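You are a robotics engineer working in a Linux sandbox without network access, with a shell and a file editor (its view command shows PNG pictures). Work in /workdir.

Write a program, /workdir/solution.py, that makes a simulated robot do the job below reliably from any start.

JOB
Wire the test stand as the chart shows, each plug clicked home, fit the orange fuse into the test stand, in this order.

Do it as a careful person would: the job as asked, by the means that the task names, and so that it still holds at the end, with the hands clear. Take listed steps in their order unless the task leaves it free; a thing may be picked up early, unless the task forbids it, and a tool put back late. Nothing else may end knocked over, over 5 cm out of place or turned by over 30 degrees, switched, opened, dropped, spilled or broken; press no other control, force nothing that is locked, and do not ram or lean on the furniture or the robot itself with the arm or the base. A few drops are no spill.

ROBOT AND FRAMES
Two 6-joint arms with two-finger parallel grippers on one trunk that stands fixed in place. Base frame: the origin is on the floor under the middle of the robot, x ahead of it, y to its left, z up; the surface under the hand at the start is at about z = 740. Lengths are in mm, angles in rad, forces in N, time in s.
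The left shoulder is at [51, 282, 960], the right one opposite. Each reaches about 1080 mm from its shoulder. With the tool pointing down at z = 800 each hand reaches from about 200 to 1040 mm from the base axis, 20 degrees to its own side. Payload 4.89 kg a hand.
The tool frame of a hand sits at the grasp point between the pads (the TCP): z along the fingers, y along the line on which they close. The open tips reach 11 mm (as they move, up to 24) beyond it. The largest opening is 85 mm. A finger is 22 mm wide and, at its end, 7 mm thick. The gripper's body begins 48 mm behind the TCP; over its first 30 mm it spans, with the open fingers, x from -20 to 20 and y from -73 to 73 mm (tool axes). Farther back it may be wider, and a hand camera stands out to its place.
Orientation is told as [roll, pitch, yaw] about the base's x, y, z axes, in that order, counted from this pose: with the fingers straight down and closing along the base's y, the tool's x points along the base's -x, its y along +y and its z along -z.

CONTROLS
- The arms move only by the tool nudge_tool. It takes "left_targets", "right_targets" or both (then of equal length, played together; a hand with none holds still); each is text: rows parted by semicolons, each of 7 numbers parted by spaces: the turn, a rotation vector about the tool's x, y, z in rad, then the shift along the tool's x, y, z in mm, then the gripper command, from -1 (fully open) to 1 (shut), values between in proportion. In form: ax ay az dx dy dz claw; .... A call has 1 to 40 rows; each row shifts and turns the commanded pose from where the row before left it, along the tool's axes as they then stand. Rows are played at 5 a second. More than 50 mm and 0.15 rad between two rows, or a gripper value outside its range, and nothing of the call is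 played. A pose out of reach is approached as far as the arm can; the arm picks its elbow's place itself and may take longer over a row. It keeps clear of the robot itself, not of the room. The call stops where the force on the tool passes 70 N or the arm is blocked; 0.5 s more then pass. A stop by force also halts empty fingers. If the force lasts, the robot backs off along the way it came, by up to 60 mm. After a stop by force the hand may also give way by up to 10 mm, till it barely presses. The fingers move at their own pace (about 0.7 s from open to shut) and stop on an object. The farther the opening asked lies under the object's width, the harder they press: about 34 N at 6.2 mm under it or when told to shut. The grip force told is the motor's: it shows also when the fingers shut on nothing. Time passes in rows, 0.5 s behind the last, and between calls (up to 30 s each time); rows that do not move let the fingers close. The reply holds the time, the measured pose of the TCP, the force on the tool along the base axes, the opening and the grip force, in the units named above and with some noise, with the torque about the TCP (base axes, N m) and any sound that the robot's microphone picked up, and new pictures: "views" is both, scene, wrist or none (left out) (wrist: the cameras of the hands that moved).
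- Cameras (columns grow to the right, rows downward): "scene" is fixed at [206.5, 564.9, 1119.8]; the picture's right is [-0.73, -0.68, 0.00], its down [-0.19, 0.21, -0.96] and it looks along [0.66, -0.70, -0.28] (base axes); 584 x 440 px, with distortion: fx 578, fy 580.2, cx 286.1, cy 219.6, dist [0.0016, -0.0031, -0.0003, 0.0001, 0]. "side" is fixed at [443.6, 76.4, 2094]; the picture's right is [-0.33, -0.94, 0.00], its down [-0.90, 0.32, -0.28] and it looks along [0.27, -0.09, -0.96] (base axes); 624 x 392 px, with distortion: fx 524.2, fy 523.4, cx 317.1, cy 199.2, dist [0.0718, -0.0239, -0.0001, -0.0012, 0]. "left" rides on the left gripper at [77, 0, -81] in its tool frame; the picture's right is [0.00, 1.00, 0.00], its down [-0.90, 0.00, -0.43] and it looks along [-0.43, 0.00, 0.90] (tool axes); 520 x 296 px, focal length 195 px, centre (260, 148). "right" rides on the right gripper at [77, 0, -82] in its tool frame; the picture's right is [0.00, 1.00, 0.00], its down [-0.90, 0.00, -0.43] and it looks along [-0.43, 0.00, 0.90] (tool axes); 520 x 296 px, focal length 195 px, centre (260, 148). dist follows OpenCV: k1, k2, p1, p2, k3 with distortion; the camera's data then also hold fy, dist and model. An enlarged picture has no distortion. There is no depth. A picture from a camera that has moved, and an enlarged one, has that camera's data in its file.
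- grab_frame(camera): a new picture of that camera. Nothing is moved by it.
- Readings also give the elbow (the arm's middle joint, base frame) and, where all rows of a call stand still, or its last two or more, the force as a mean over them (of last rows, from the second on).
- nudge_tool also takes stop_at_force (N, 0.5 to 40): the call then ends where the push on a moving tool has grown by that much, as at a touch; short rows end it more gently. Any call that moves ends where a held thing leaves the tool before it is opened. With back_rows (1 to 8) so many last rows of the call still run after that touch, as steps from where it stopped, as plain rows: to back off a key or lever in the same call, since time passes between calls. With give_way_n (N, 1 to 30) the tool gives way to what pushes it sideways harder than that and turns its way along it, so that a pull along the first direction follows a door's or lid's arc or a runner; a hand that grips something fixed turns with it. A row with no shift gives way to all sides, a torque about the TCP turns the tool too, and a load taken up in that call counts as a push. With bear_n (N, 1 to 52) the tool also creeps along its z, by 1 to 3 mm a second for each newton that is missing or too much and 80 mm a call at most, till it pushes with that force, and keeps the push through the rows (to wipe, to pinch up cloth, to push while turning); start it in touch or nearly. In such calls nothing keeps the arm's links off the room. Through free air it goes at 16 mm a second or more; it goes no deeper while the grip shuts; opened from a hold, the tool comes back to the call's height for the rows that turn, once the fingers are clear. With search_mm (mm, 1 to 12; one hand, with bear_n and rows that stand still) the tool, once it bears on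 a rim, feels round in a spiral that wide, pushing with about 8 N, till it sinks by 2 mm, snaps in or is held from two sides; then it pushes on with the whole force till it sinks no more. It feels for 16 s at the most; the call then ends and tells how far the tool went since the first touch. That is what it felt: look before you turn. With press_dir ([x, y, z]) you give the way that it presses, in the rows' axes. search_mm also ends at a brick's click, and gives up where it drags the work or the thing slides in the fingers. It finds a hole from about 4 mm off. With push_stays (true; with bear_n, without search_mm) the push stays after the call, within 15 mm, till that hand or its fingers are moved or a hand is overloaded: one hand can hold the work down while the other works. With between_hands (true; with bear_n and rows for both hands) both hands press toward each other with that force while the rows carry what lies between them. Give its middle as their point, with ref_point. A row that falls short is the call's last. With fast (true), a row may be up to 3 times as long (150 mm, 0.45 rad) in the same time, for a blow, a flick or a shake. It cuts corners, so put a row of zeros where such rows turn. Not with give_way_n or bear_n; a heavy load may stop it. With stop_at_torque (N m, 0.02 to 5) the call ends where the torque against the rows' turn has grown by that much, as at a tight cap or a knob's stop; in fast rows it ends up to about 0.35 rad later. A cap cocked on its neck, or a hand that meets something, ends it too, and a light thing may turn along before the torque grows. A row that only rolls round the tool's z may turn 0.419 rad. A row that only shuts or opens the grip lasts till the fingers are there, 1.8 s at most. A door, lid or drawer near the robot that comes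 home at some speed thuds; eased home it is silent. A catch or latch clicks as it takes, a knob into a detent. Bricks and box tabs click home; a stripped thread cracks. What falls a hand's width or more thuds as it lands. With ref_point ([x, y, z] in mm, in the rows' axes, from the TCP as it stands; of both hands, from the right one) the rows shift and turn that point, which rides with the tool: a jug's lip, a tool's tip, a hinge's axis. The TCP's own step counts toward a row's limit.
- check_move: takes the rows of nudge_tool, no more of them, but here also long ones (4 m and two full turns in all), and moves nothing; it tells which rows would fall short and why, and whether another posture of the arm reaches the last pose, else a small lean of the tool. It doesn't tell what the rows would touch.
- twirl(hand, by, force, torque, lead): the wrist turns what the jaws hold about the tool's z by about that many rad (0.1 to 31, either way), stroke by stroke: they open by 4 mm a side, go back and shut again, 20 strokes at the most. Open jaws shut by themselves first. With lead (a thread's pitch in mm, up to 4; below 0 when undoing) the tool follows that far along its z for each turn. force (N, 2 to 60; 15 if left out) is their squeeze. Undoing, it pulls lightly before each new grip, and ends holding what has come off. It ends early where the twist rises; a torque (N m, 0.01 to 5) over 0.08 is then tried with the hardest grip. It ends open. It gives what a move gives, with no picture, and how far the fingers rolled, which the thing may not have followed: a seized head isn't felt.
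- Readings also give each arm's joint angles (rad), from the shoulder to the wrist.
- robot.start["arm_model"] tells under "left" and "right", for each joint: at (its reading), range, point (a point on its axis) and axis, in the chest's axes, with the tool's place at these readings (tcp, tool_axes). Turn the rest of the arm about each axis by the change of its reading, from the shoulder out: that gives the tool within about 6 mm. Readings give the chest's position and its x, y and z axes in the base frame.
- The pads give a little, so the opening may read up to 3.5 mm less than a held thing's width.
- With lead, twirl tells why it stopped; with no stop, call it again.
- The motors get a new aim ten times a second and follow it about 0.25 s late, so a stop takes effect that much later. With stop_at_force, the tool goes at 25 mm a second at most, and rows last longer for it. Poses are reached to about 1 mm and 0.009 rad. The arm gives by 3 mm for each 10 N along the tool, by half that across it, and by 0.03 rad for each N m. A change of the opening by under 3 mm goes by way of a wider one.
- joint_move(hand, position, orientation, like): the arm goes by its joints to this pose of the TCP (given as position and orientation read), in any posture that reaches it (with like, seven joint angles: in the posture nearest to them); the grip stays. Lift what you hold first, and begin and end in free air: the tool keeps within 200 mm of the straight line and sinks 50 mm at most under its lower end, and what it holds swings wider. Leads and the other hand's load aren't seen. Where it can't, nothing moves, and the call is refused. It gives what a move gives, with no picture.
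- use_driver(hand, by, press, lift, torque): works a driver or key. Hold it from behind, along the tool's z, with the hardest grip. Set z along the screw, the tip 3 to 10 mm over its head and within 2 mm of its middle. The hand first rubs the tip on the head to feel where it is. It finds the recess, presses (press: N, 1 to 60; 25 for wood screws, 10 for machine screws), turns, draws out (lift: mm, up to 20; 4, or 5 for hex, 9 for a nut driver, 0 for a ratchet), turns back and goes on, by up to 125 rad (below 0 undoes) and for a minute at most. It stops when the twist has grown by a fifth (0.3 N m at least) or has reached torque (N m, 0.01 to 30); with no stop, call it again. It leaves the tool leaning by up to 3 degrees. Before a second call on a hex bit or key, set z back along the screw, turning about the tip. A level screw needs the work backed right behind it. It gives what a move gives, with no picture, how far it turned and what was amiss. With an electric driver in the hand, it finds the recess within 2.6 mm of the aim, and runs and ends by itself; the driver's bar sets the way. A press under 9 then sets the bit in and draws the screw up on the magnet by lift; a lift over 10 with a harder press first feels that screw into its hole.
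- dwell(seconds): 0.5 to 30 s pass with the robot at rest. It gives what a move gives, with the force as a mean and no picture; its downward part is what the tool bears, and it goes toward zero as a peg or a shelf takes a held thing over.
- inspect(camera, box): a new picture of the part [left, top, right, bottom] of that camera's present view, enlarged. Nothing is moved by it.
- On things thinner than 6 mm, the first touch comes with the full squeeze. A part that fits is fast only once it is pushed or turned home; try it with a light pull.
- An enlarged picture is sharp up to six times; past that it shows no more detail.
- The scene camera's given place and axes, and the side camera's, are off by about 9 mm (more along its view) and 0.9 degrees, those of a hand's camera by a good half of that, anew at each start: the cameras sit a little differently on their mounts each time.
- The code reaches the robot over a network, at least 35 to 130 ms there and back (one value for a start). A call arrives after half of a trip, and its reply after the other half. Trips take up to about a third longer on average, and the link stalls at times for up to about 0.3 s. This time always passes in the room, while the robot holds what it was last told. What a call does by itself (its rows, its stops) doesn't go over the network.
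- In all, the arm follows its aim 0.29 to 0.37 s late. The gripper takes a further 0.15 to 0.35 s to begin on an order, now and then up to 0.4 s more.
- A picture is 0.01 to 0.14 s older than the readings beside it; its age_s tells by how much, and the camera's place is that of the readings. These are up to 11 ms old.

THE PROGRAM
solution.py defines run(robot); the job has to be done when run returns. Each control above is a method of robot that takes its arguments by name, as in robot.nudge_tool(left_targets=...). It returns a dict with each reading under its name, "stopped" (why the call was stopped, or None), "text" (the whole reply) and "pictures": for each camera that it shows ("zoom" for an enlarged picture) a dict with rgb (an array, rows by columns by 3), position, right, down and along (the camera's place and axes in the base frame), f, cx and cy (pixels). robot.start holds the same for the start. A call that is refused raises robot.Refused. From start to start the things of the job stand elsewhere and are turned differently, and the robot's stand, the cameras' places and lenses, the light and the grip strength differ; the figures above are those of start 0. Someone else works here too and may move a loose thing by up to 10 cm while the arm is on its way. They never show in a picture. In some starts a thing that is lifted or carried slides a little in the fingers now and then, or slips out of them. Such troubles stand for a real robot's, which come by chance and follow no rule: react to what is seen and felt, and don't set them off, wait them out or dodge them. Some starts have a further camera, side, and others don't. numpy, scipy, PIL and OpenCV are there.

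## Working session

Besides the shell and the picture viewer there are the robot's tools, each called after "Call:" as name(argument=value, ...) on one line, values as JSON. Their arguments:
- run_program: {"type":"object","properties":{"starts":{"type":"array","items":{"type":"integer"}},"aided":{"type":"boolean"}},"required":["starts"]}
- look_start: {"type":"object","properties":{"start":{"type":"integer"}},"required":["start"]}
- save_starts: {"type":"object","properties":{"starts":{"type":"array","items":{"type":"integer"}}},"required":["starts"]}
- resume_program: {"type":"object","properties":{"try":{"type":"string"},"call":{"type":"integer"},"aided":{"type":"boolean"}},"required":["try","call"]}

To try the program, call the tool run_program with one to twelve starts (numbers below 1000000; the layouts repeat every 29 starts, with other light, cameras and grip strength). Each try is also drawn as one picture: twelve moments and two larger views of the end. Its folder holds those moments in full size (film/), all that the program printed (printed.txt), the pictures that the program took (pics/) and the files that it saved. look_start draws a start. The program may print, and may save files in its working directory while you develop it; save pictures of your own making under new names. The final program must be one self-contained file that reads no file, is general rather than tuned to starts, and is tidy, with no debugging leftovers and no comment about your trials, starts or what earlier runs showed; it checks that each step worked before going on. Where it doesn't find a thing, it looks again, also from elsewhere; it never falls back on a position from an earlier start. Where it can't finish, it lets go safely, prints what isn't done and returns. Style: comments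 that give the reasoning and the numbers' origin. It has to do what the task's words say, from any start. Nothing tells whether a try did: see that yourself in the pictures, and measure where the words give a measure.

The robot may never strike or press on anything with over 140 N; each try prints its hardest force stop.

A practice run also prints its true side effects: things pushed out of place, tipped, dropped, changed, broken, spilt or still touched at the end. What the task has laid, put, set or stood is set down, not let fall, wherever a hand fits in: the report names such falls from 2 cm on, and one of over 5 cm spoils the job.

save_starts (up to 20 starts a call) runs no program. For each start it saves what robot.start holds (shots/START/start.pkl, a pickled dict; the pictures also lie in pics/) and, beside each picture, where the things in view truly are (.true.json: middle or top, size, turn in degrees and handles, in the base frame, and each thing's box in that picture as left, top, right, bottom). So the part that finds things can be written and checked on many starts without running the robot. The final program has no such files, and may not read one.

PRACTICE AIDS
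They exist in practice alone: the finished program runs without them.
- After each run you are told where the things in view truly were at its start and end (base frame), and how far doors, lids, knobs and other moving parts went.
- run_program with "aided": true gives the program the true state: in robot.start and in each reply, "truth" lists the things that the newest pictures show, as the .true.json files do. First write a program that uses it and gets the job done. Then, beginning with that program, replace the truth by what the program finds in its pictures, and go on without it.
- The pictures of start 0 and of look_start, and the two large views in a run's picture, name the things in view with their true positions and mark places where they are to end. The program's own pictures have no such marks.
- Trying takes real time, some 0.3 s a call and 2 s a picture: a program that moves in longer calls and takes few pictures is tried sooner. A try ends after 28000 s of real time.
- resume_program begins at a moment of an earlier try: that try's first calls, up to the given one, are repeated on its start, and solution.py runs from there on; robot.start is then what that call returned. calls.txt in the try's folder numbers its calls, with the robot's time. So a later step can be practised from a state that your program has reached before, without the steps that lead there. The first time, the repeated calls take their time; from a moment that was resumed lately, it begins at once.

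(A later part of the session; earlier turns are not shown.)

```bash
cd /workdir && cat src/3_stand.py src/4_things.py
```

```text
# ---- Finding the stand -------------------------------------------------------------------------
def disc(radius):
    reach = np.arange(-np.ceil(radius), np.ceil(radius) + 1)
    return (np.linalg.norm(grid(reach, reach), axis=-1) <= radius).astype(np.uint8)


def find_holes(view, stand, slack):
    """Pixels of small dark spots with pale all round, within slack of the row of sockets."""
    per_mm = 3
    ys = np.arange(-215 - 6 * slack, 215 + 6 * slack, 1 / per_mm)
    zs = np.arange(-slack - 8, slack + 8, 1 / per_mm) + SOCKET_Z
    face = to_world(stand, grid([0.0], ys, zs)[0])
    grey = cv2.GaussianBlur(view.sample(view.grey, face), (0, 0), 0.35 * per_mm)
    # The holes are 4.6 and 6.6 mm wide; the plates are plain for 10 mm round them.
    ring = disc(7 * per_mm)
    inner = np.pad(disc(5.5 * per_mm), (len(ring) - len(disc(5.5 * per_mm))) // 2)
    pale = cv2.erode(grey, ring - inner, borderValue=0)
    depth = (1 - cv2.dilate(grey, disc(per_mm)) / (pale + 1)) * (pale > 20)
    count, labels = cv2.connectedComponents((depth > 0.25).astype(np.uint8))
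    found = []
    for label in range(1, count):
        row, column = np.argwhere(labels == label).mean(0).round().astype(int)
        half = len(inner) // 2
        window = np.s_[row - half:row + half + 1, column - half:column + half + 1]
        if grey[window].shape != inner.shape:
            continue
        # Only the rim's half-way level counts, so reflections inside the hole don't.
        darkness = (pale[row, column] - grey[window]) / (pale[row, column] - grey[row, column])
        weight = np.clip((darkness - 0.25) / 0.4, 0, 1) * inner
        found.append(view.project(np.tensordot(weight, face[window], 2) / weight.sum()))
    return np.reshape(found, (-1, 2))


def match_row(points, z):
    """The stand pose that puts at least six sockets on these points, or None."""
    spots = points[:, 0] + 1j * points[:, 1]
    model = 1j * HOLES[:, 1]
    best, result = 5.0, None
    for a, b in product(spots, repeat=2):
        for i, j in combinations(range(len(model)), 2):
            # The uncalibrated camera's height may be off enough to stretch the row by 6 %.
            factor = (a - b) / (model[i] - model[j])
            if abs(abs(factor) - 1) > 0.06 or abs(np.angle(factor, deg=True)) > 40:
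                continue
            origin = a - factor * model[i]
            miss = np.abs((origin + factor * model)[:, None] - spots).min(1)
            score = np.clip(1 - (miss / 4) ** 2, 0, 1).sum()
            if score > best:
                best = score
                result = level(np.angle(factor, deg=True), (origin.real, origin.imag, z))
    return result


def pair_holes(view, stand, slack):
    """The sockets seen in a view, as (points in the stand frame, pixels)."""
    pixels = find_holes(view, stand, slack)
    if not len(pixels):
        return HOLES[:0], pixels
    world = to_world(stand, HOLES)
    miss = np.linalg.norm(view.project(world)[:, None] - pixels, axis=-1)
    seen = miss.min(1) < slack * view.scale(world.mean(0))
    return HOLES[seen], pixels[miss.argmin(1)[seen]]


def adjust(stand, sightings):
    """Stand pose and camera fix that best explain one camera's (view, points, pixels)."""
    # A mount is off by about 5 mm (more along the view) and 0.5 degrees,
    # and a hole is found to about 0.25 pixels.
    spread = np.array([30.0, 30.0, 30.0, 30.0, 4.0, 4.0, 9.0, 0.4, 0.4, 0.4])

    def misses(x):
        place, fix = stand @ level(x[3], x[:3]), offset(x[4:])
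        return np.concatenate([(view.project(to_world(place, points), view.told @ fix) - pixels)
                               for view, points, pixels in sightings]).ravel()

    x = least_squares(lambda x: np.r_[misses(x) / 0.25, x / spread], np.zeros(len(spread)),
                      loss="soft_l1", f_scale=2.0).x
    return stand @ level(x[3], x[:3]), offset(x[4:]), np.median(np.abs(misses(x)))


# ---- Finding plugs and the fuse ----------------------------------------------------------------
ON_TABLE = (3, 3, 0.01, 0.01, 0.01, 8)          # a thing that lies can only slide and turn


def ring(x, radius):
    turn = np.linspace(0, 2 * np.pi, 24, endpoint=False)
    return np.stack([np.full_like(turn, x), radius * np.cos(turn), radius * np.sin(turn)], -1)


def patch(x, y, z=0.0):
    """Points 1 mm apart that fill a level rectangle."""
    return grid(np.arange(x[0], x[1] + 0.1), np.arange(y[0], y[1] + 0.1), [z]).reshape(-1, 3)


def mean_at(views, images, frame, points):
    return np.mean([view.sample(image, to_world(frame, points))
                    for view, image in zip(views, images)])


class Plug:
    """Its frame: origin in the middle of the coloured barrel, x toward the pin."""
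    radius, half_length, boot_end = 6.5, 13.0, -25.0
    rest_height = radius
    width = 2 * radius                          # between the pads
    shape = np.vstack([ring(half_length, radius), ring(-half_length, radius), ring(-16.6, 4.3)])
    rest_pitch = 0.0
    handy_yaws = (0, 40, -40, 80, -80)          # to the stand, for laying it down
    loose = (4, 4, 5, 0.01, 12, 10)             # a rough pose's errors; a plug's roll can't be seen
    inside = patch((-11, 11), (-5, 5))
    outside = [patch((16, 20), (-5, 5)), patch((-22, -16), (-6, 6)),
               patch((-11, 11), (9, 11)), patch((-11, 11), (-11, -9))]

    def __init__(self, colour, socket=None):
        self.colour, self.socket = colour, socket
        self.name = f"{colour} plug"
        self.pin = 14.0 if colour == "blue" else 10.0
        self.nose = self.half_length + self.pin
        self.whole = np.vstack([self.shape, ring(self.nose, 2.5), ring(-37, 3)])    # with some cable

    def forwardness(self, views, frame):
        """Above 0 if this is the right way round: a black boot, then the cable, follow behind."""
        shares, greys = [view.share(self.colour) for view in views], [view.grey for view in views]
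        cable = max(mean_at(views, shares, frame, patch((-34, -28), (y, y))) for y in range(-3, 4))
        boot = mean_at(views, greys, frame, patch((-23, -19), (-1, 1)))
        return cable - boot / mean_at(views, greys, frame, self.inside)


class Fuse:
    """Its frame: origin in the middle of the orange body, x toward the blades, y across both."""
    colour, name = "orange", "orange fuse"
    half_length, rest_height, width, pin, nose = 11.0, 4.8, 29.0, 7.0, 18.0
    shape = np.vstack([corners((-10.8, -14.2, -4.2), (10.8, 14.2, 4.2)),
                       corners((-10.8, -14.7, -4.7), (-7.5, 14.7, 4.7))])
    whole = np.vstack([shape, corners((11, -12, -1), (nose, 12, 1))])
    rest_pitch = 1.6                            # the cap is thicker than the body
    handy_yaws = (180, 135, -135, 90, -90, 45, -45)
    loose = (4, 4, 5, 12, 12, 10)
    inside = patch((-9, 9), (-13, 13))
    outside = [patch((14, 17), (-13, 13)), patch((-17, -14), (-13, 13)),
               patch((-9, 9), (18, 21)), patch((-9, 9), (-21, -18))]

    def forwardness(self, views, frame):
        """How much the two blades stand out against what lies beside and beyond them."""
        total = 0.0
        for view, side in product(views, (-1, 1)):
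            def colour(x, y):
                points = to_world(frame, patch(x, y) * (1, side, 1))
                return np.log(np.median(view.sample(view.rgb, points), 0) + 5)
            blade = colour((14, 16), (6, 10))
            total += min(np.linalg.norm(blade - other)
                         for other in (colour((14, 16), (14, 16)), colour((21, 23), (6, 10))))
        return total


def cover(view, solids):
    """A picture that is 1 on convex solids, each given by its corners, and 0 elsewhere."""
    image = np.zeros_like(view.grey)
    for solid in solids:
        if to_local(view.frame, solid)[:, 2].min() > 1:
            cv2.fillConvexPoly(image, cv2.convexHull(view.project(solid).round().astype(np.int32)), 1)
    return image


def masked_share(view, colour, solids):
    return view.share(colour) * (1 - cover(view, solids))


def template(thing, yaw, reach=30):
    """Weights that sum to 1 on the thing and are below 0 round it, for a map of 1 mm cells."""
    weights = np.zeros((2 * reach + 1,) * 2, np.float32)
    for points, weight in [(thing.inside, 1.0)] + [(part, -0.25) for part in thing.outside]:
        cells = np.round(to_world(level(yaw), points)[:, :2]).astype(int) + reach
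        np.add.at(weights, tuple(cells.T), weight / len(points))
    return weights


def detect(thing, views, solids, middle, reach, heights):
    """Rough poses of such things, best first, where all views agree on a patch of their colour."""
    shares = [masked_share(view, thing.colour, solids) for view in views]
    cells = grid(*(np.arange(m - r, m + r) for m, r in zip(middle, reach)), heights)
    agreed = np.min([view.sample(share, cells) for view, share in zip(views, shares)], axis=0)
    yaws = np.arange(0, 360, 10)
    best, best_yaw = np.zeros_like(agreed), np.zeros_like(agreed)
    for yaw in yaws:
        score = cv2.filter2D(agreed, -1, template(thing, yaw), borderType=cv2.BORDER_CONSTANT)
        best_yaw[score.reshape(best.shape) > best] = yaw
        best = np.maximum(best, score.reshape(best.shape))
    found = []
    while best.max() > 0.55:            # cables that lie side by side score up to 0.45
        peak = np.unravel_index(best.argmax(), best.shape)
        frame = level(best_yaw[peak], cells[peak])
        found.append(right_way_round(thing, views, frame))
        local = to_local(frame, cells)
        best[(np.abs(local[..., 0]) < 24) & (np.abs(local[..., 1]) < 0.85 * thing.width)] = 0
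    return found


def right_way_round(thing, views, frame):
    return max(frame, frame @ level(180), key=lambda way: thing.forwardness(views, way))


def measure(thing, views, frame, table):
    """The exact pose from a rough one and views from several sides, and how well it fits."""
    frame, _ = fit(thing, views, frame, thing.loose)
    frame, quality = fit(thing, views, right_way_round(thing, views, frame), thing.loose)
    # Height and lean are seen to about 1 mm and 3 degrees only; the table gives them far better.
    flat, flat_quality = fit(
        thing, views, lying(thing, (*frame[:2, 3], table), heading(frame[:3, 0])), ON_TABLE)
    if frame[2, 3] < flat[2, 3] + 2.5 and flat_quality > 0.85 * quality:
        return flat, flat_quality
    return frame, quality


def lying(thing, spot, yaw):
    return level(yaw, spot + thing.rest_height * UP) @ offset([0, 0, 0, 0, thing.rest_pitch, 0])


def outline(view, shape, frame):
    """Points of a convex shape about 1 mm apart on its outline, and the outward normals there."""
    pixels = view.project(to_world(frame, shape))
    hull = cv2.convexHull(pixels.astype(np.float32), returnPoints=False).ravel()
    points, normals = [], []
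    for a, b in zip(hull, np.roll(hull, -1)):
        along = pixels[b] - pixels[a]
        count = int(np.linalg.norm(along) / view.scale(frame[:3, 3]) + 0.7)
        for share in (np.arange(count) + 0.5) / max(count, 1):
            points.append(shape[a] + share * (shape[b] - shape[a]))
            normals.append(unit(np.array([along[1], -along[0]])))
    return np.array(points), np.array(normals)


def find_edges(view, share, shape, frame, reach):
    """Where the colour ends near the shape's outline: (points, normals, pixels), and their part."""
    points, normals = outline(view, shape, frame)
    pixels, scale = view.project(to_world(frame, points)), view.scale(frame[:3, 3])
    steps = np.arange(-reach - 1, reach + 1.01, 0.2)
    profile = sample(share, pixels[:, None] + normals[:, None] * steps[:, None] * scale, np.nan)
    drop = np.nan_to_num(profile[:, :-10] - profile[:, 10:])    # over 2 mm, round steps[5:-5]
    middle = (drop - 0.1 * np.abs(steps[5:-5])).argmax(1)
    window = np.take_along_axis(profile, middle[:, None] + np.arange(11), 1)
    height = window[:, 0] - window[:, -1]
    seen = height > 0.5
    filled = (window[seen] - window[seen, -1:]) / height[seen, None]
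    at = steps[middle[seen]] + 0.2 * (filled.sum(1) - 0.5)
    edges = pixels[seen] + normals[seen] * at[:, None] * scale
    return (points[seen], normals[seen], edges), seen.mean()


def fit(thing, views, frame, spread):
    """The pose whose outline lies on the colour's edges, and the part of the outline that does.

    spread tells how far the first guess may be off: three shifts and three turns in its own axes.
    """
    shares = [view.share(thing.colour) for view in views]
    spread, x = np.r_[spread, 0.4], np.zeros(7)     # the last: blur swells or shrinks an outline
    for reach in (4.0, 3.0, 2.0, 1.2, 1.2):
        edges, parts = zip(*(find_edges(view, share, thing.shape, frame @ offset(x[:6]), reach)
                             for view, share in zip(views, shares)))

        def misses(x):
            moved = frame @ offset(x[:6])
            return np.concatenate([
                ((view.project(to_world(moved, points)) - pixels) * normals).sum(1)
                / view.scale(frame[:3, 3]) + x[6]
                for view, (points, normals, pixels) in zip(views, edges)])

        # Neighbouring edge points err together, so each counts as good to 0.6 mm only.
        x = least_squares(lambda x: np.r_[misses(x) / 0.6, x / spread], x, loss="soft_l1",
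                          f_scale=0.5, x_scale=spread).x
    good = np.abs(misses(x)) < 0.6
    return frame @ offset(x[:6]), np.mean(parts) * good.sum() / max(len(good), 1)


def runs_under(view, colour, plugs, solids):
    """Whether the cables of both plugs end at the stand without meeting."""
    scale = view.scale(plugs[0][:3, 3])
    lead = (masked_share(view, colour, solids) > 0.3).astype(np.uint8)
    ends = view.project([to_world(plug, [(0, 0, 0), (-32, 0, -3)]) for plug in plugs]).astype(int)
    for middle, behind_boot in ends:
        cv2.line(lead, middle, behind_boot, 1, int(6 * scale))
    _, labels = cv2.connectedComponents(cv2.dilate(lead, disc(1)))
    parts = {labels[row, column] for column, row in np.clip(ends[:, 0], 0, PICTURE.astype(int) - 1)}
    at_stand = set(labels[cv2.dilate(cover(view, solids), disc(5 * scale)) > 0])
    return len(parts) == 2 and parts <= at_stand


def obstacles(thing, frame, views, solids, table):
    """Points round the thing that all views show as filled: cables, plugs, fuse, fuse board."""
    across = np.arange(-75, 76, 1.5)
    cells = grid(across + frame[0, 3], across + frame[1, 3], table + np.arange(2, 60, 2.0))
    height = cells[..., 2] - table
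    pixels = [view.project(cells) for view in views]

    def votes(images):
        return np.sum([sample(image, at) > 0.4 for image, at in zip(images, pixels)], axis=0)

    def grown(view, image, by):
        return cv2.dilate(image, disc(by * view.scale(frame[:3, 3])))

    # Three views tell the height of a thin cable well, but not that of a thick thing. So those
    # get their known heights: 7 mm for fuse board, pins and boots, 17 for that board's holder.
    filled = (votes([1 - view.share("table") for view in views]) == len(views)) & (height < 8)
    filled |= (votes([view.share("pink") for view in views]) == len(views)) & (height < 18)
    cables = np.zeros_like(filled)
    for colour in ("red", "orange", "yellow", "blue"):
        shares = [masked_share(view, colour, solids) for view in views]
        filled |= (votes(shares) == len(views)) & (height < 14)
        thick = [grown(view, -grown(view, -share, 3.5), 6) for view, share in zip(views, shares)]
        cables |= votes([share - blob for share, blob in zip(shares, thick)]) == len(views)
    itself = votes([grown(view, cover(view, [to_world(frame, thing.whole)]), 1.5) for view in views])
    return cells[(filled & (itself < 2)) | (cables & (itself < len(views)))]
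```

```bash
cd /workdir && cat src/5_grips.py; cat dev_rec.py; cat build.sh
```

```text
# ---- Choosing a grip ---------------------------------------------------------------------------
HOVER = 60.0                 # from this far back the camera sees the thing past the fingers
Grip = namedtuple("Grip", "tool opening cost")      # tool: the tool's pose in the thing's frame
Plan = namedtuple("Plan", "score grip goal")        # goal: the pose that the thing is taken to


def tip_length(opening):
    """The fingertips swing from 11 mm beyond the TCP when open to 24.2 mm when shut."""
    return 24.2 - 13.2 * (opening / WIDEST) ** 2.7


def hand_boxes(opening, tip):
    """Pads, knuckles, linkage, wrist and camera (with its way in), in the tool frame."""
    half = opening / 2
    return [((-11, -half - 7.5, -90), (11, half + 7.5, tip)),
            ((-11, -half - 15, -90), (11, half + 15, tip - 9)),
            ((-20, -half - 33, -90), (20, half + 33, tip - 38)),
            ((-45, -45, -330), (45, 45, -78)),
            ((45, -22, -120 - HOVER), (105, 22, -76))]


def edge_points(boxes, spacing=5.0):
    points = []
    for low, high in boxes:
        for a, b in combinations(corners(low, high), 2):
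            if np.count_nonzero(a != b) == 1:
                points.append(np.linspace(a, b, int(np.linalg.norm(b - a) / spacing) + 2))
    return np.vstack(points)


def make_grip(thing, tilt, along, dip, opening, cost, turn=0.0):
    """The fingertips' middle is `along` the thing, their lowest corner `dip` below its middle."""
    tips = tool_pose((along, 0, 11 * abs(np.sin(np.radians(tilt))) - dip), turn, tilt)
    return Grip(tips @ pose(at=(0, 0, -tip_length(thing.width))), opening, cost)


def fitting_grips(thing):
    """Grips with which the thing can be pushed home. Costs are in mm of clearance."""
    if isinstance(thing, Plug):
        # Leaning back keeps the hand off the stand and gains reach, but shortens the hold.
        return [make_grip(thing, tilt, along, dip, opening,
                          0.1 * abs(tilt - 15) - 0.3 * along + 0.2 * (26 - opening)
                          + 0.8 * (5.5 - dip))
                for tilt, along, dip, opening
                in product((5, 10, 15, 20, 25, 30), (0, -2.5, -5), (5.5, 4), (26, 22, 18.5))]
    # The fuse lies flat and has to stand, so the hand leans one way to take it and the other
    # way to fit it. Its lowest corner stays near the cap, to keep the fingers above the holder.
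    return [make_grip(thing, -tilt, corner + 11 * np.cos(np.radians(tilt)), 3.9, opening,
                      0.2 * abs(tilt - 42) + 0.2 * (44 - opening), 180)
            for tilt, corner, opening in product((38, 42, 46), (-5,), (44, 39, 35))]


def moving_grips(thing):
    """Grips that are only good for laying the thing somewhere else."""
    grips = []
    for tilt, along, less, gap, turn in product((0, 15, -15, 28), (0, -5, 5), (0, 2, 4), (13, 6),
                                                (0, 180)):
        # A leaning finger holds near its lowest corner, so that is brought toward the middle.
        along += 0.2 * tilt * (-1 if turn else 1)
        grips.append(make_grip(thing, tilt, along, thing.rest_height - 1 - less, thing.width + gap,
                               0.05 * abs(tilt) + 0.15 * abs(along) + less + 0.2 * (13 - gap), turn))
    return grips



import pickle, time
np.set_printoptions(precision=2,suppress=True,linewidth=160)
class Recorder:
    def __init__(s,robot):
        s.r=robot;s.Refused=robot.Refused;s.start=robot.start;s.log=[('start',{},s.strip(robot.start))];s.truth=robot.start.get('truth')
    def strip(s,r):
        r=dict(r);r['pictures']={c:{k:v for k,v in p.items() if k!='rgb'} for c,p in r.get('pictures',{}).items()};return r
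    def __getattr__(s,n):
        def f(**kw):
            r=getattr(s.r,n)(**kw);s.log.append((n,kw,s.strip(r)));s.truth=r.get('truth',s.truth);return r
        return f
    def save(s): pickle.dump(s.log,open('log.pkl','wb'))
_run=run
def run(robot):
    rec=Recorder(robot);t=time.time()
    try:_run(rec)
    finally:
        rec.save();print('real',round(time.time()-t),'cpu',round(time.process_time()))
#!/bin/bash
cd /workdir; cat src/*.py dev_rec.py > solution.py
```

```bash
cd /workdir && sed -n 1,330p src/6_job.py
```

```text
# ---- The job -----------------------------------------------------------------------------------
CARRY = 75.0                 # a carried plug's height: above the fitted ones, yet dragging little
LET_GO = 12.0                # opening beyond a thing's width to leave it; sockets are 42 apart
ROOMY = 6.0                  # more room than this round the fingers makes a grip no better
ATTEMPTS = 7
BATTERY = (36, 182, 72)      # where the stand is gripped: the battery is 72 mm deep
FUSE_SPOT = (-110, 490, 0)   # left of where the leads are dragged
SURVEY_SPOTS = [(-110, 300), (-110, -30), (-110, -330), (50, 400), (-110, 520), (50, -400)]
Load = namedtuple("Load", "hand thing held")        # held: the thing's pose in the tool frame


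class Job:
    def __init__(self, robot):
        self.robot = robot
        self.hands = self.left, self.right = Hand(robot, "left"), Hand(robot, "right")
        self.active = None
        self.load = None
        self.filled = []                        # sockets that have their plug
        self.last_seen = {}
        self.caught, self.looked_under = set(), set()       # colours of leads
        self.stand = level(0, (850, -70, NOMINAL_TABLE))     # only to aim the first look

    @property
    def table(self):
        return self.stand[2, 3]

    # -- Getting about --
    def spare_reach(self, hand, frame):
        """mm of reach to spare at a tool pose; below 0 also at the joint's stop or the wall."""
        spare, spin, wrist = hand.posture(frame)
        off_wall = to_local(self.stand, wrist)[1] - WALL_Y - 70     # the joint's housing
        return spare if abs(spin) < hand.spin_limit - 8 and off_wall > 0 else -1.0

    def over(self, frame, height=TRAVEL):
        return shifted(frame, UP * max(0.0, self.table + height - frame[2, 3]))

    def travel(self, hand, goal):
        """Take the empty hand to a pose, by a way that is above everything on the table."""
        if self.active is not hand:
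            self.park()
            self.active = hand
        if not hand.move(self.over(hand.pose), self.over(goal), goal, rest=SETTLE):
            raise Setback(f"the {hand.name} arm was stopped: {hand.stopped}")

    def park(self):
        """Draw back the arm that was at work (at first, both), so that the other has room."""
        for hand in self.hands if self.active is None else [self.active]:
            hand.move(self.over(hand.pose), tool_pose((450, 300 * hand.side, self.table + 280)))

    def view_from(self, hand, target, camera_offset, yaw=0.0, roll=0.0):
        """Bring the camera to an offset from the target, or as near to that as the arm reaches."""
        hand.width = WIDEST
        camera_at = target + camera_offset
        back = unit((hand.base - camera_at) * [1, 1, 0])
        for retreat in range(0, 400, 10):
            frame = self.over(hand.aim(camera_at + retreat * back, target, yaw, roll))
            if self.spare_reach(hand, frame) > 15:
                return self.travel(hand, frame)
        raise Setback("no view in reach")

    # -- The stand --
    def find_stand(self):
        for hand, y in ((self.left, 0), (self.right, -150), (self.left, 150)):
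            guess = level(0, (850, y - 70, self.table))
            middle = to_world(guess, (0, 70, SOCKET_Z))
            self.view_from(hand, middle, (-260, 0, 190))
            points = []
            for along in (-180, 0, 180):
                view = hand.look(middle + (0, along, 0), 2.5)
                points += list(view.onto_level(find_holes(view, guess, 45), middle[2]))
            found = match_row(np.reshape(points, (-1, 3)), self.table)
            if found is not None:
                self.stand = found
                return
        raise GiveUp("the test stand was not found")

    def calibrate(self, hand):
        """Fix stand and camera mount together. Only turns between views tell them apart."""
        views = []
        for bearing, rise, roll, along in ((0, 100, 0, 30), (-40, 135, -15, 0), (-10, 175, 20, -30),
                                           (35, 125, -10, 0), (15, 170, -20, 0)):
            yaw = heading(self.stand[:3, 0]) + bearing * hand.side
            target = to_world(self.stand, (0, 30 + (70 + along) * hand.side, SOCKET_Z))
            away = to_world(level(yaw), (-np.sqrt(215 ** 2 - rise ** 2), 0, rise))
            self.view_from(hand, target, away, yaw, roll * hand.side)
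            views.append(hand.look(target, 2.2))
        for slack in (18, 6):
            sightings = [(view, *pair_holes(view, self.stand, slack)) for view in views]
            if sum(len(points) for _, points, _ in sightings) < 12:
                raise Setback("too few sockets were seen to calibrate the camera")
            self.stand, hand.fix, miss = adjust(self.stand, sightings)
            for view in views:
                view.frame = view.told @ hand.fix
        if miss > 1:
            raise Setback("the views of the sockets don't agree")

    def track_stand(self, hand, y):
        """See where the stand is now, with the arm that will work there: arms differ by 1 mm."""
        target = to_world(self.stand, (0, y, SOCKET_Z))
        yaw = heading(self.stand[:3, 0])
        self.view_from(hand, target, to_world(level(yaw), (-190, 0, 150)), yaw)
        view = hand.look(target, 1.8)
        points, pixels = pair_holes(view, self.stand, 8)
        if not len(points):
            self.find_stand()
            raise Setback("the stand was not where it had been")
        x = least_squares(lambda x: np.r_[
            (view.project(to_world(self.stand @ level(x[2], (*x[:2], 0)), points)) - pixels).ravel(),
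            x * (0.05, 0.05, 0.3)], np.zeros(3), loss="soft_l1", f_scale=0.5).x
        debug("track", hand.name, len(points), x)
        self.stand = self.stand @ level(x[2], (*x[:2], 0))

    # -- What is in the way --
    def boxes(self):
        """Stand and fitted plugs, in the stand frame."""
        return STAND_BOXES + [((-40, SOCKETS[name] - 8, SOCKET_Z - 8),
                               (0, SOCKETS[name] + 8, SOCKET_Z + 8)) for name in self.filled]

    def solids(self):
        return [to_world(self.stand, corners(*box)) for box in self.boxes()]

    def clearance(self, thing, tool, opening, loose=None):
        """The hand's least distance from stand, chart and loose points; below 0 in the table."""
        boxes = hand_boxes(opening, tip_length(thing.width))
        fixed = self.boxes() + CHART_BOXES
        points = to_local(self.stand, to_world(tool, edge_points(boxes)))
        if points[:, 2].min() < 0.4:
            return -np.inf
        others = to_world(self.stand, np.vstack([corners(*box) for box in fixed]))
        others = to_local(tool, others if loose is None else np.vstack([others, loose]))
        # The fixed things are hard, so they get 1.5 mm more room than a cable.
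        return min(min(box_distance(points, *box).min() for box in fixed) - 1.5,
                   min(box_distance(others, *box).min() for box in boxes))

    def plan(self, hand, thing, frame, grips, goals, loose=None):
        """The best grip and goal that are in reach and clear at both ends, or None."""
        best = None
        for grip in sorted(grips, key=lambda grip: grip.cost):
            if best is not None and best.score >= ROOMY - grip.cost:
                break
            tool = frame @ grip.tool
            reach = min(self.spare_reach(hand, tool), self.spare_reach(hand, self.over(tool)))
            if reach < 8:
                continue
            room = min(self.clearance(thing, tool, grip.opening, loose), ROOMY)
            for rank, goal in enumerate(goals if room > 0 else []):
                end = goal @ grip.tool
                spare = min(reach, self.spare_reach(hand, end), 30)
                score = room - grip.cost - 0.1 * (30 - spare) - 0.1 * rank
                if (spare >= 8 and (best is None or score > best.score)
                        and self.clearance(thing, end, thing.width + LET_GO) > 0):
                    best = Plan(score, grip, goal)
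        return best

    def home(self, thing):
        """The thing's pose when it is fitted."""
        if isinstance(thing, Plug):
            return self.stand @ pose(at=(-thing.half_length, SOCKETS[thing.socket], SOCKET_Z))
        return self.stand @ offset([*(HOLDER + thing.half_length * UP), 0, -90, 0]) @ level(180)

    def able_hands(self, thing, frame):
        """The hands that could fit the thing from this pose if nothing loose were near."""
        plans = {hand: self.plan(hand, thing, frame, fitting_grips(thing), [self.home(thing)])
                 for hand in self.hands}
        return sorted((hand for hand in self.hands if plans[hand]),
                      key=lambda hand: -plans[hand].score - 0.5 * (hand is self.active))

    def nearer_hand(self, point):
        return min(self.hands, key=lambda hand: np.linalg.norm(hand.base - point)
                   - 60 * (hand is self.active))

    # -- Looking for things --
    def survey(self, spot, side_step=0.0):
        """A view from above of 500 x 280 mm of the table."""
        hand = self.nearer_hand(spot)
        self.view_from(hand, spot, (-80, side_step, 320))
        return hand.look(spot, 1.7)

    def find(self, thing):
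        """Rough poses of loose things of this kind: looks where one was last, then all over."""
        spots = [to_world(self.stand, (x, y, 0)) for x, y in SURVEY_SPOTS]
        if thing.colour in self.last_seen:
            spots.insert(0, self.last_seen[thing.colour] * (1, 1, 0) + self.table * UP)
        for side_step, spot in product((0, 130, -130), spots):
            view = self.survey(spot, side_step)
            found = self.spot_in(view, thing, spot)
            if found:
                return found
        raise GiveUp(f"no loose {thing.name} was found")

    def spot_in(self, view, thing, spot):
        found = detect(thing, [view], self.solids(), spot, (170, 280),
                       [self.table + thing.rest_height])
        if found:
            self.last_seen[thing.colour] = np.mean([frame[:3, 3] for frame in found], axis=0)
        return found

    def examine(self, hand, thing, rough):
        """The thing's exact pose and the loose points round it, from three close views."""
        middle = rough[:3, 3]
        x, y, _ = to_local(self.stand, middle)
        aside = 60 * np.sign(y) * (x > -10)         # beside the stand, look past it
        views = []
        for back, side in ((50, 75), (150, 0), (50, -75)):
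            self.view_from(hand, middle, (-back, side + aside, 210))
            views.append(hand.look(middle, 2.4))
        heights = self.table + thing.rest_height + np.array([0, 5, 10, 16, 24, 33])
        found = detect(thing, views, self.solids(), middle, (55, 55), heights)
        if not found:
            raise Setback(f"the {thing.name} is no longer where it was seen")
        frame = min(found, key=lambda frame: np.linalg.norm(frame[:2, 3] - middle[:2]))
        frame, quality = measure(thing, views, frame, self.table)
        debug("examine", thing.name, self.tell(frame), round(quality, 2), self.error(thing, frame))
        if quality < 0.45:
            raise Setback(f"the {thing.name} was not seen clearly")
        return frame, obstacles(thing, frame, views, self.solids(), self.table)

    def tell(self, frame):
        local = np.linalg.inv(self.stand) @ frame
        return local[:3, 3].round(1), Rotation.from_matrix(local[:3, :3]).as_euler("ZYX", True).round(1)

    def error(self, thing, frame):
        truth = [t["centre"] for t in self.robot.truth or [] if t["name"].startswith(thing.colour) and "lead" not in t["name"]]
        centre = to_world(frame, ((thing.nose + (-25 if isinstance(thing, Plug) else -11)) / 2, 0, 0))
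        return min((centre - t for t in truth), key=np.linalg.norm).round(1) if truth else None

    # -- Handling --
    def take(self, hand, thing, frame, grip):
        """Grip the thing, after a last look in case it has been moved meanwhile."""
        hand.width = grip.opening
        back = pose(at=(0, 0, -HOVER))
        self.travel(hand, frame @ grip.tool @ back)
        seen, quality = fit(thing, [hand.look(frame[:3, 3], 3.5)], frame, ON_TABLE)
        debug("hover", self.tell(seen), round(quality, 2))
        if quality < 0.45 or np.linalg.norm(seen[:3, 3] - frame[:3, 3]) > 3:
            raise Setback(f"the {thing.name} has moved")
        tool = seen @ grip.tool
        hand.move(tool @ pose(at=(0, 0, -12)), step=20)
        hand.move(tool, step=3, stop_at_force=5, rest=1)
        debug("down", to_local(tool, hand.pose[:3, 3]), hand.stopped, hand.force)
        if np.linalg.norm(hand.pose[:3, 3] - tool[:3, 3]) > 3:
            hand.move(tool @ back)
            raise Setback(f"the fingers met something beside the {thing.name}")
        hand.grip(0)
        debug("grip", hand.opening, hand.force)
        if abs(hand.opening - thing.width) > 3:
            self.let_go(hand, grip.opening)
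            raise Setback(f"the fingers did not close on the {thing.name} alone")
        # The pads have centred the thing and squared it to themselves.
        held = np.linalg.inv(hand.pose) @ seen
        across = np.array([0.0, np.sign(held[1, 1]), 0.0])
        ahead = unit(held[:3, 0] * (1, 0, 1))
        self.load = Load(hand, thing, pose(np.array([ahead, across, np.cross(ahead, across)]).T,
                                           held[:3, 3] * (1, 0, 1)))
        self.load_origin = seen
        self.check_hold("grip")

    def check_hold(self, label):
        hand, thing, held = self.load
        frame = hand.pose @ held
        view = hand.look(frame[:3, 3], 5)
        debug("hold", label, hand.opening, self.error(thing, frame))

    def let_go(self, hand, opening):
        self.load = None
        hand.grip(opening)
        hand.move(hand.pose @ pose(at=(0, 0, -HOVER)), step=20)

    def bring(self, *frames, **options):
        """Move what is held through these poses. False if stopped by force."""
        hand, thing, held = self.load
        options = {name: value for name, value in options.items() if value}
        arrived = hand.move(*(frame @ np.linalg.inv(held) for frame in frames), **options)
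        if hand.opening < thing.width - 4 or (hand.stopped and "force" not in hand.stopped):
            debug("stopped", hand.stopped, hand.opening)
            self.last_seen[thing.colour] = hand.pose[:3, 3].copy()
            self.load = None
            raise Setback(f"the {thing.name} slipped out of the fingers")
        return arrived

    def carry(self, goal):
        """Lift the load clear, draw it off the stand's face and take it over the goal."""
        hand, thing, held = self.load
        start = hand.pose @ pose(at=(0, 0, -20)) @ held
        if isinstance(thing, Plug):
            off_face = self.stand[:3, 0] * min(0, -45 - to_local(self.stand, start[:3, 3])[0])
            way = [start, self.over(shifted(start, off_face), CARRY), self.over(goal, CARRY)]
        else:
            way = [start, self.over(start, TRAVEL), self.over(goal, TRAVEL)]
        # A free lead drags with under 1 N; it takes 9 N to pull out a plug or shift the stand.
        if not self.bring(*way, step=10, turn=8, stop_at_force=4 if isinstance(thing, Plug) else 0):
            self.caught.add(thing.colour)
            raise Setback(f"the {thing.colour} lead caught on something")

    def set_down(self, goal):
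        """Lower the load till it touches, and let go."""
        hand, thing, _ = self.load
        self.bring(shifted(goal, 25 * UP), step=15)
        self.bring(shifted(goal, -2 * UP), step=2, stop_at_force=3)
        self.last_seen[thing.colour] = goal[:3, 3]
        self.let_go(hand, thing.width + LET_GO)

    def push_home(self):
        """Push the load in till it snaps, and try it with a light pull."""
        hand, thing, held = self.load
        home = self.home(thing)

        def at(depth):
            return home @ pose(at=(depth, 0, 0))

        def state():
            return to_local(home, (hand.pose @ held)[:3, 3]), hand.force @ home[:3, :3], bool(hand.stopped), hand.sounds

        self.carry(at(-thing.pin - 14))
        self.bring(at(-thing.pin - 14), step=15, rest=2)
        self.check_hold("before")
        self.robot.inspect(camera="scene", box=self.scene_box(home[:3, 3]))
        self.bring(at(-thing.pin - 3), step=5, rest=2)
        debug("ready", *state())
        hand.sounds.clear()
        for force in (14, 20, 26):
            # The arm gives by 0.3 mm a newton, so it is sent that much beyond home.
            self.bring(at(0.3 * force), step=1.5, stop_at_force=force)
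            debug("pushed", *state())
            depth = to_local(home, (hand.pose @ held)[:3, 3])[0]
            if hand.sounds or depth < 2 - thing.pin:
                break
        fast = bool(hand.sounds) or (isinstance(thing, Fuse) and depth > -1.5)
        if not fast:
            self.bring(at(-thing.pin - 14), step=5)
```

```bash
cd /workdir && sed -n 330,800p src/6_job.py
```

```text
            self.bring(at(-thing.pin - 14), step=5)
            raise Setback(f"the {thing.name} did not go home")
        hand.shift(home[:3, 0] * 0.3 * min(0, hand.force @ home[:3, 0]))
        self.let_go(hand, thing.width + LET_GO)

    def gap(self, thing):
        """By how much the thing looks to be short of home, or None if it isn't there."""
        home = self.home(thing)
        hand = self.nearer_hand(home[:3, 3])
        yaw = heading(self.stand[:3, 0])
        away = (-110, 0, 170) if isinstance(thing, Plug) else (-170, 0, 110)
        self.view_from(hand, home[:3, 3], to_world(level(yaw), away), yaw)
        frame, quality = fit(thing, [hand.look(home[:3, 3], 3.5)], home, (4, 1, 0.1, 0.01, 0.5, 1))
        debug("gap", thing.name, to_local(home, frame[:3, 3]), round(quality, 2), self.error(thing, frame))
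        return -to_local(home, frame[:3, 3])[0] if quality > 0.5 else None

    def free_lead(self, plug, found):
        """Draw a lead out from under the stand, while the other hand raises that a little."""
        y = np.mean([to_local(self.stand, frame[:3, 3])[1] for frame in found])
        hand, helper = self.hands if y > BATTERY[1] + 20 else self.hands[::-1]
        yaw = heading(self.stand[:3, 0])
        for rough in found:
            frame, loose = self.examine(hand, plug, rough)
            place = lying(plug, to_world(self.stand, (-170, y + 100 * hand.side, 0)), yaw)
            grips = [grip for grip in moving_grips(plug) if grip.tool[0, 0] < 0]
            plan = self.plan(hand, plug, frame, grips, [place], loose)
            if plan:
                break
        else:
            raise Setback(f"the fingers have no room round the {plug.name}")
        self.take(hand, plug, frame, plan.grip)
        front = level(yaw, to_world(self.stand, (-150, y, 45)))
        turned = level(yaw, frame[:3, 3] + 45 * UP - 30 * self.stand[:3, 0])
        self.bring(shifted(frame, 30 * UP), turned, front, step=10, stop_at_force=3)
        debug("front", self.tell(hand.pose), hand.force, hand.stopped)
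        # The helper leans to its own side, as far as it must to reach.
        for tilt in (20, 28, 36, 44):
            tips = tool_pose(to_world(self.stand, BATTERY), yaw + 90 * helper.side, -tilt)
            hold = tips @ pose(at=(0, 0, -tip_length(72)))
            if self.spare_reach(helper, hold) > 12:
                break
        else:
            raise Setback("the battery is out of reach")
        self.active, helper.width = helper, WIDEST
        try:
            self.travel(helper, shifted(hold, 55 * UP))
            if not helper.move(hold, step=5, stop_at_force=6):
                raise Setback("the fingers met something beside the battery")
            helper.grip(0)
            helper.shift(14 * UP, step=3, rest=2)
            debug("lifted", tilt, to_local(self.stand, helper.pose[:3, 3]) - to_local(self.stand, hold[:3, 3]), helper.force, helper.opening)
            freed = self.bring(level(yaw, to_world(self.stand, (-190, y, 200))), step=10,
                               stop_at_force=9)
            debug("drawn", self.tell(hand.pose), hand.force, hand.stopped)
            self.robot.grab_frame(camera="scene")
        finally:
            if helper.width < WIDEST:
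                helper.shift(-14 * UP, step=2)
                helper.grip(WIDEST)
            helper.shift(55 * UP)
            self.park()
            self.active = hand
        if not freed:
            raise Setback(f"the {plug.colour} lead is still caught")
        self.caught.discard(plug.colour)
        self.set_down(place)

    def scene_box(self, point):
        view = View(self.robot.start["pictures"]["scene"])
        u, v = view.project(point)
        u, v = np.clip(u, 60, view.rgb.shape[1] - 60), np.clip(v, 45, view.rgb.shape[0] - 45)
        return [int(u - 58), int(v - 44), int(u + 58), int(v + 44)]

    def free_places(self, thing, wanted):
        """Poses on bare table near a wanted spot from which the thing could be fitted."""
        view = self.survey(wanted)
        cells = grid(wanted[0] + np.arange(-150, 150.0), wanted[1] + np.arange(-220, 220.0),
                     [self.table])[:, :, 0]
        bare = view.sample(masked_share(view, "table", self.solids()), cells) > 0.4
        room = cv2.distanceTransform(np.pad(bare, 1).astype(np.uint8), cv2.DIST_L2, 5)[1:-1, 1:-1]
        cells, room = cells[::15, ::15].reshape(-1, 3), room[::15, ::15].ravel()
        order = np.argsort(np.linalg.norm(cells - wanted, axis=1) - 5 * np.minimum(room, 55))
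        places = [lying(thing, cells[i], heading(self.stand[:3, 0]) + yaw)
                  for i in order[:4] for yaw in thing.handy_yaws]
        return [place for place in places if self.able_hands(thing, place)]

    def set_aside(self, thing, rough):
        """Lay the thing where it is free to be gripped for fitting."""
        if isinstance(thing, Plug):
            y = (SOCKETS[thing.socket] + to_local(self.stand, rough[:3, 3])[1]) / 2
            wanted = (-130, y, 0)
        else:
            wanted = FUSE_SPOT
        places = self.free_places(thing, to_world(self.stand, wanted))
        first = self.nearer_hand(rough[:3, 3])
        for hand in sorted(self.hands, key=lambda hand: hand is not first):
            frame, loose = self.examine(hand, thing, rough)
            flat = level(heading(frame[:3, 0]), frame[:3, 3])
            plan = self.plan(hand, thing, flat, moving_grips(thing), places, loose)
            if plan:
                debug("aside", hand.name, plan.score, tool_angles(plan.grip.tool), plan.grip.opening, self.tell(plan.goal))
                tool = np.linalg.inv(frame) @ flat @ plan.grip.tool
                self.take(hand, thing, frame, plan.grip._replace(tool=tool))
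                self.load = self.load._replace(held=np.linalg.inv(plan.grip.tool))
                self.carry(plan.goal)
                return self.set_down(plan.goal)
        raise Setback(f"the fingers have no room round the {thing.name}")

    def fit_from(self, thing, rough):
        """Fit the thing if it can be gripped for that as it lies; tell whether it could."""
        for hand in self.able_hands(thing, rough):
            self.track_stand(hand, to_local(self.stand, self.home(thing)[:3, 3])[1])
            frame, loose = self.examine(hand, thing, rough)
            plan = self.plan(hand, thing, frame, fitting_grips(thing), [self.home(thing)], loose)
            if plan:
                debug("plan", hand.name, round(plan.score, 1), tool_angles(plan.grip.tool), plan.grip.tool[:3, 3], plan.grip.opening)
                self.take(hand, thing, frame, plan.grip)
                self.push_home()
                return True
        return False

    def put_load_down(self):
        """After a setback, lay what is still held on the table in front of the stand."""
        hand, thing, held = self.load
        frame = hand.pose @ held
        y = to_local(self.stand, frame[:3, 3])[1]
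        spot, yaw = ((-110, y, 0), 0) if isinstance(thing, Plug) else (FUSE_SPOT, 180)
        goal = lying(thing, to_world(self.stand, spot), heading(self.stand[:3, 0]) + yaw)
        if thing.colour in self.caught:
            goal = self.load_origin
        self.bring(self.over(frame, CARRY), self.over(goal, CARRY if isinstance(thing, Plug) else TRAVEL), step=15)
        self.set_down(goal)

    def persist(self, step, *arguments):
        """Repeat a step, each time from a fresh look, till it tells that it is done."""
        for _ in range(ATTEMPTS):
            try:
                if self.load:
                    self.put_load_down()
                if step(*arguments):
                    return
            except Setback as setback:
                print(f"Setback: {setback}.")
                debug("SETBACK", setback)
        raise GiveUp("a step kept failing")

    # -- The steps --
    def get_bearings(self):
        self.find_stand()
        for hand in self.right, self.left:
            self.calibrate(hand)
        return True

    def clear_fuse(self):
        """Have the fuse lie out of the leads' way, so that none drags it off or buries it."""
        fuse = Fuse()
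        rough = self.find(fuse)[0]
        x, y, _ = to_local(self.stand, rough[:3, 3])
        if x < 20 and y < 440:
            self.set_aside(fuse, rough)
        return True

    def plug_in(self, colour):
        """Put one more plug of a lead into its socket."""
        free = [name for name in WIRING[colour] if name not in self.filled]
        found = self.find(Plug(colour))[:len(free)]
        if len(found) == 2 and colour not in self.looked_under:
            self.looked_under.add(colour)
            view = self.survey(np.mean([to_world(frame, (-80, 0, 0)) for frame in found], axis=0))
            if runs_under(view, colour, found, self.solids()):
                self.caught.add(colour)
        if colour in self.caught:
            self.free_lead(Plug(colour), found)
            return False
        if len(found) == 2:
            # The left plug goes to the left socket, so that the lead is not twisted.
            ahead = found[0][:3, 0] + found[1][:3, 0]
            found.sort(key=lambda frame: -frame[:3, 3] @ np.cross(UP, ahead))
        options = [(Plug(colour, socket), frame) for socket, frame in zip(free, found)]
        options.sort(key=lambda option: -np.linalg.norm(
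            self.home(option[0])[:3, 3] - self.last_seen[colour]))
        debug("options", [(plug.socket, self.tell(frame)) for plug, frame in options])
        for plug, rough in options:
            if self.fit_from(plug, rough):
                self.filled.append(plug.socket)
                self.last_seen[colour] = (self.last_seen[colour] + self.home(plug)[:3, 3]) / 2 - 50 * self.stand[:3, 0]
                return True
        self.set_aside(*options[0])
        return False

    def fit_fuse(self):
        fuse = Fuse()
        rough = self.find(fuse)[0]
        if self.fit_from(fuse, rough):
            return True
        self.set_aside(fuse, rough)
        return False

    def do(self):
        self.persist(self.get_bearings)
        self.persist(self.clear_fuse)
        for colour, sockets in WIRING.items():
            for _ in sockets:
                self.persist(self.plug_in, colour)
        self.persist(self.fit_fuse)
        for colour, sockets in WIRING.items():
            for socket in sockets:
                self.gap(Plug(colour, socket))
        self.gap(Fuse())
        self.park()


def debug(*things):
    print(" ".join(str(t).replace("array", "") for t in things), file=open("debug.txt", "a"))


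def run(robot):
    try:
        Job(robot).do()
    except GiveUp as reason:
        print(f"Not done: {reason}.")
```

```bash
cd /workdir && ./build.sh && python3 -c "import solution" && ls runs | tail -5
```

```text
011_start16
012_start1
012_start16
012_start19
012_start6
```

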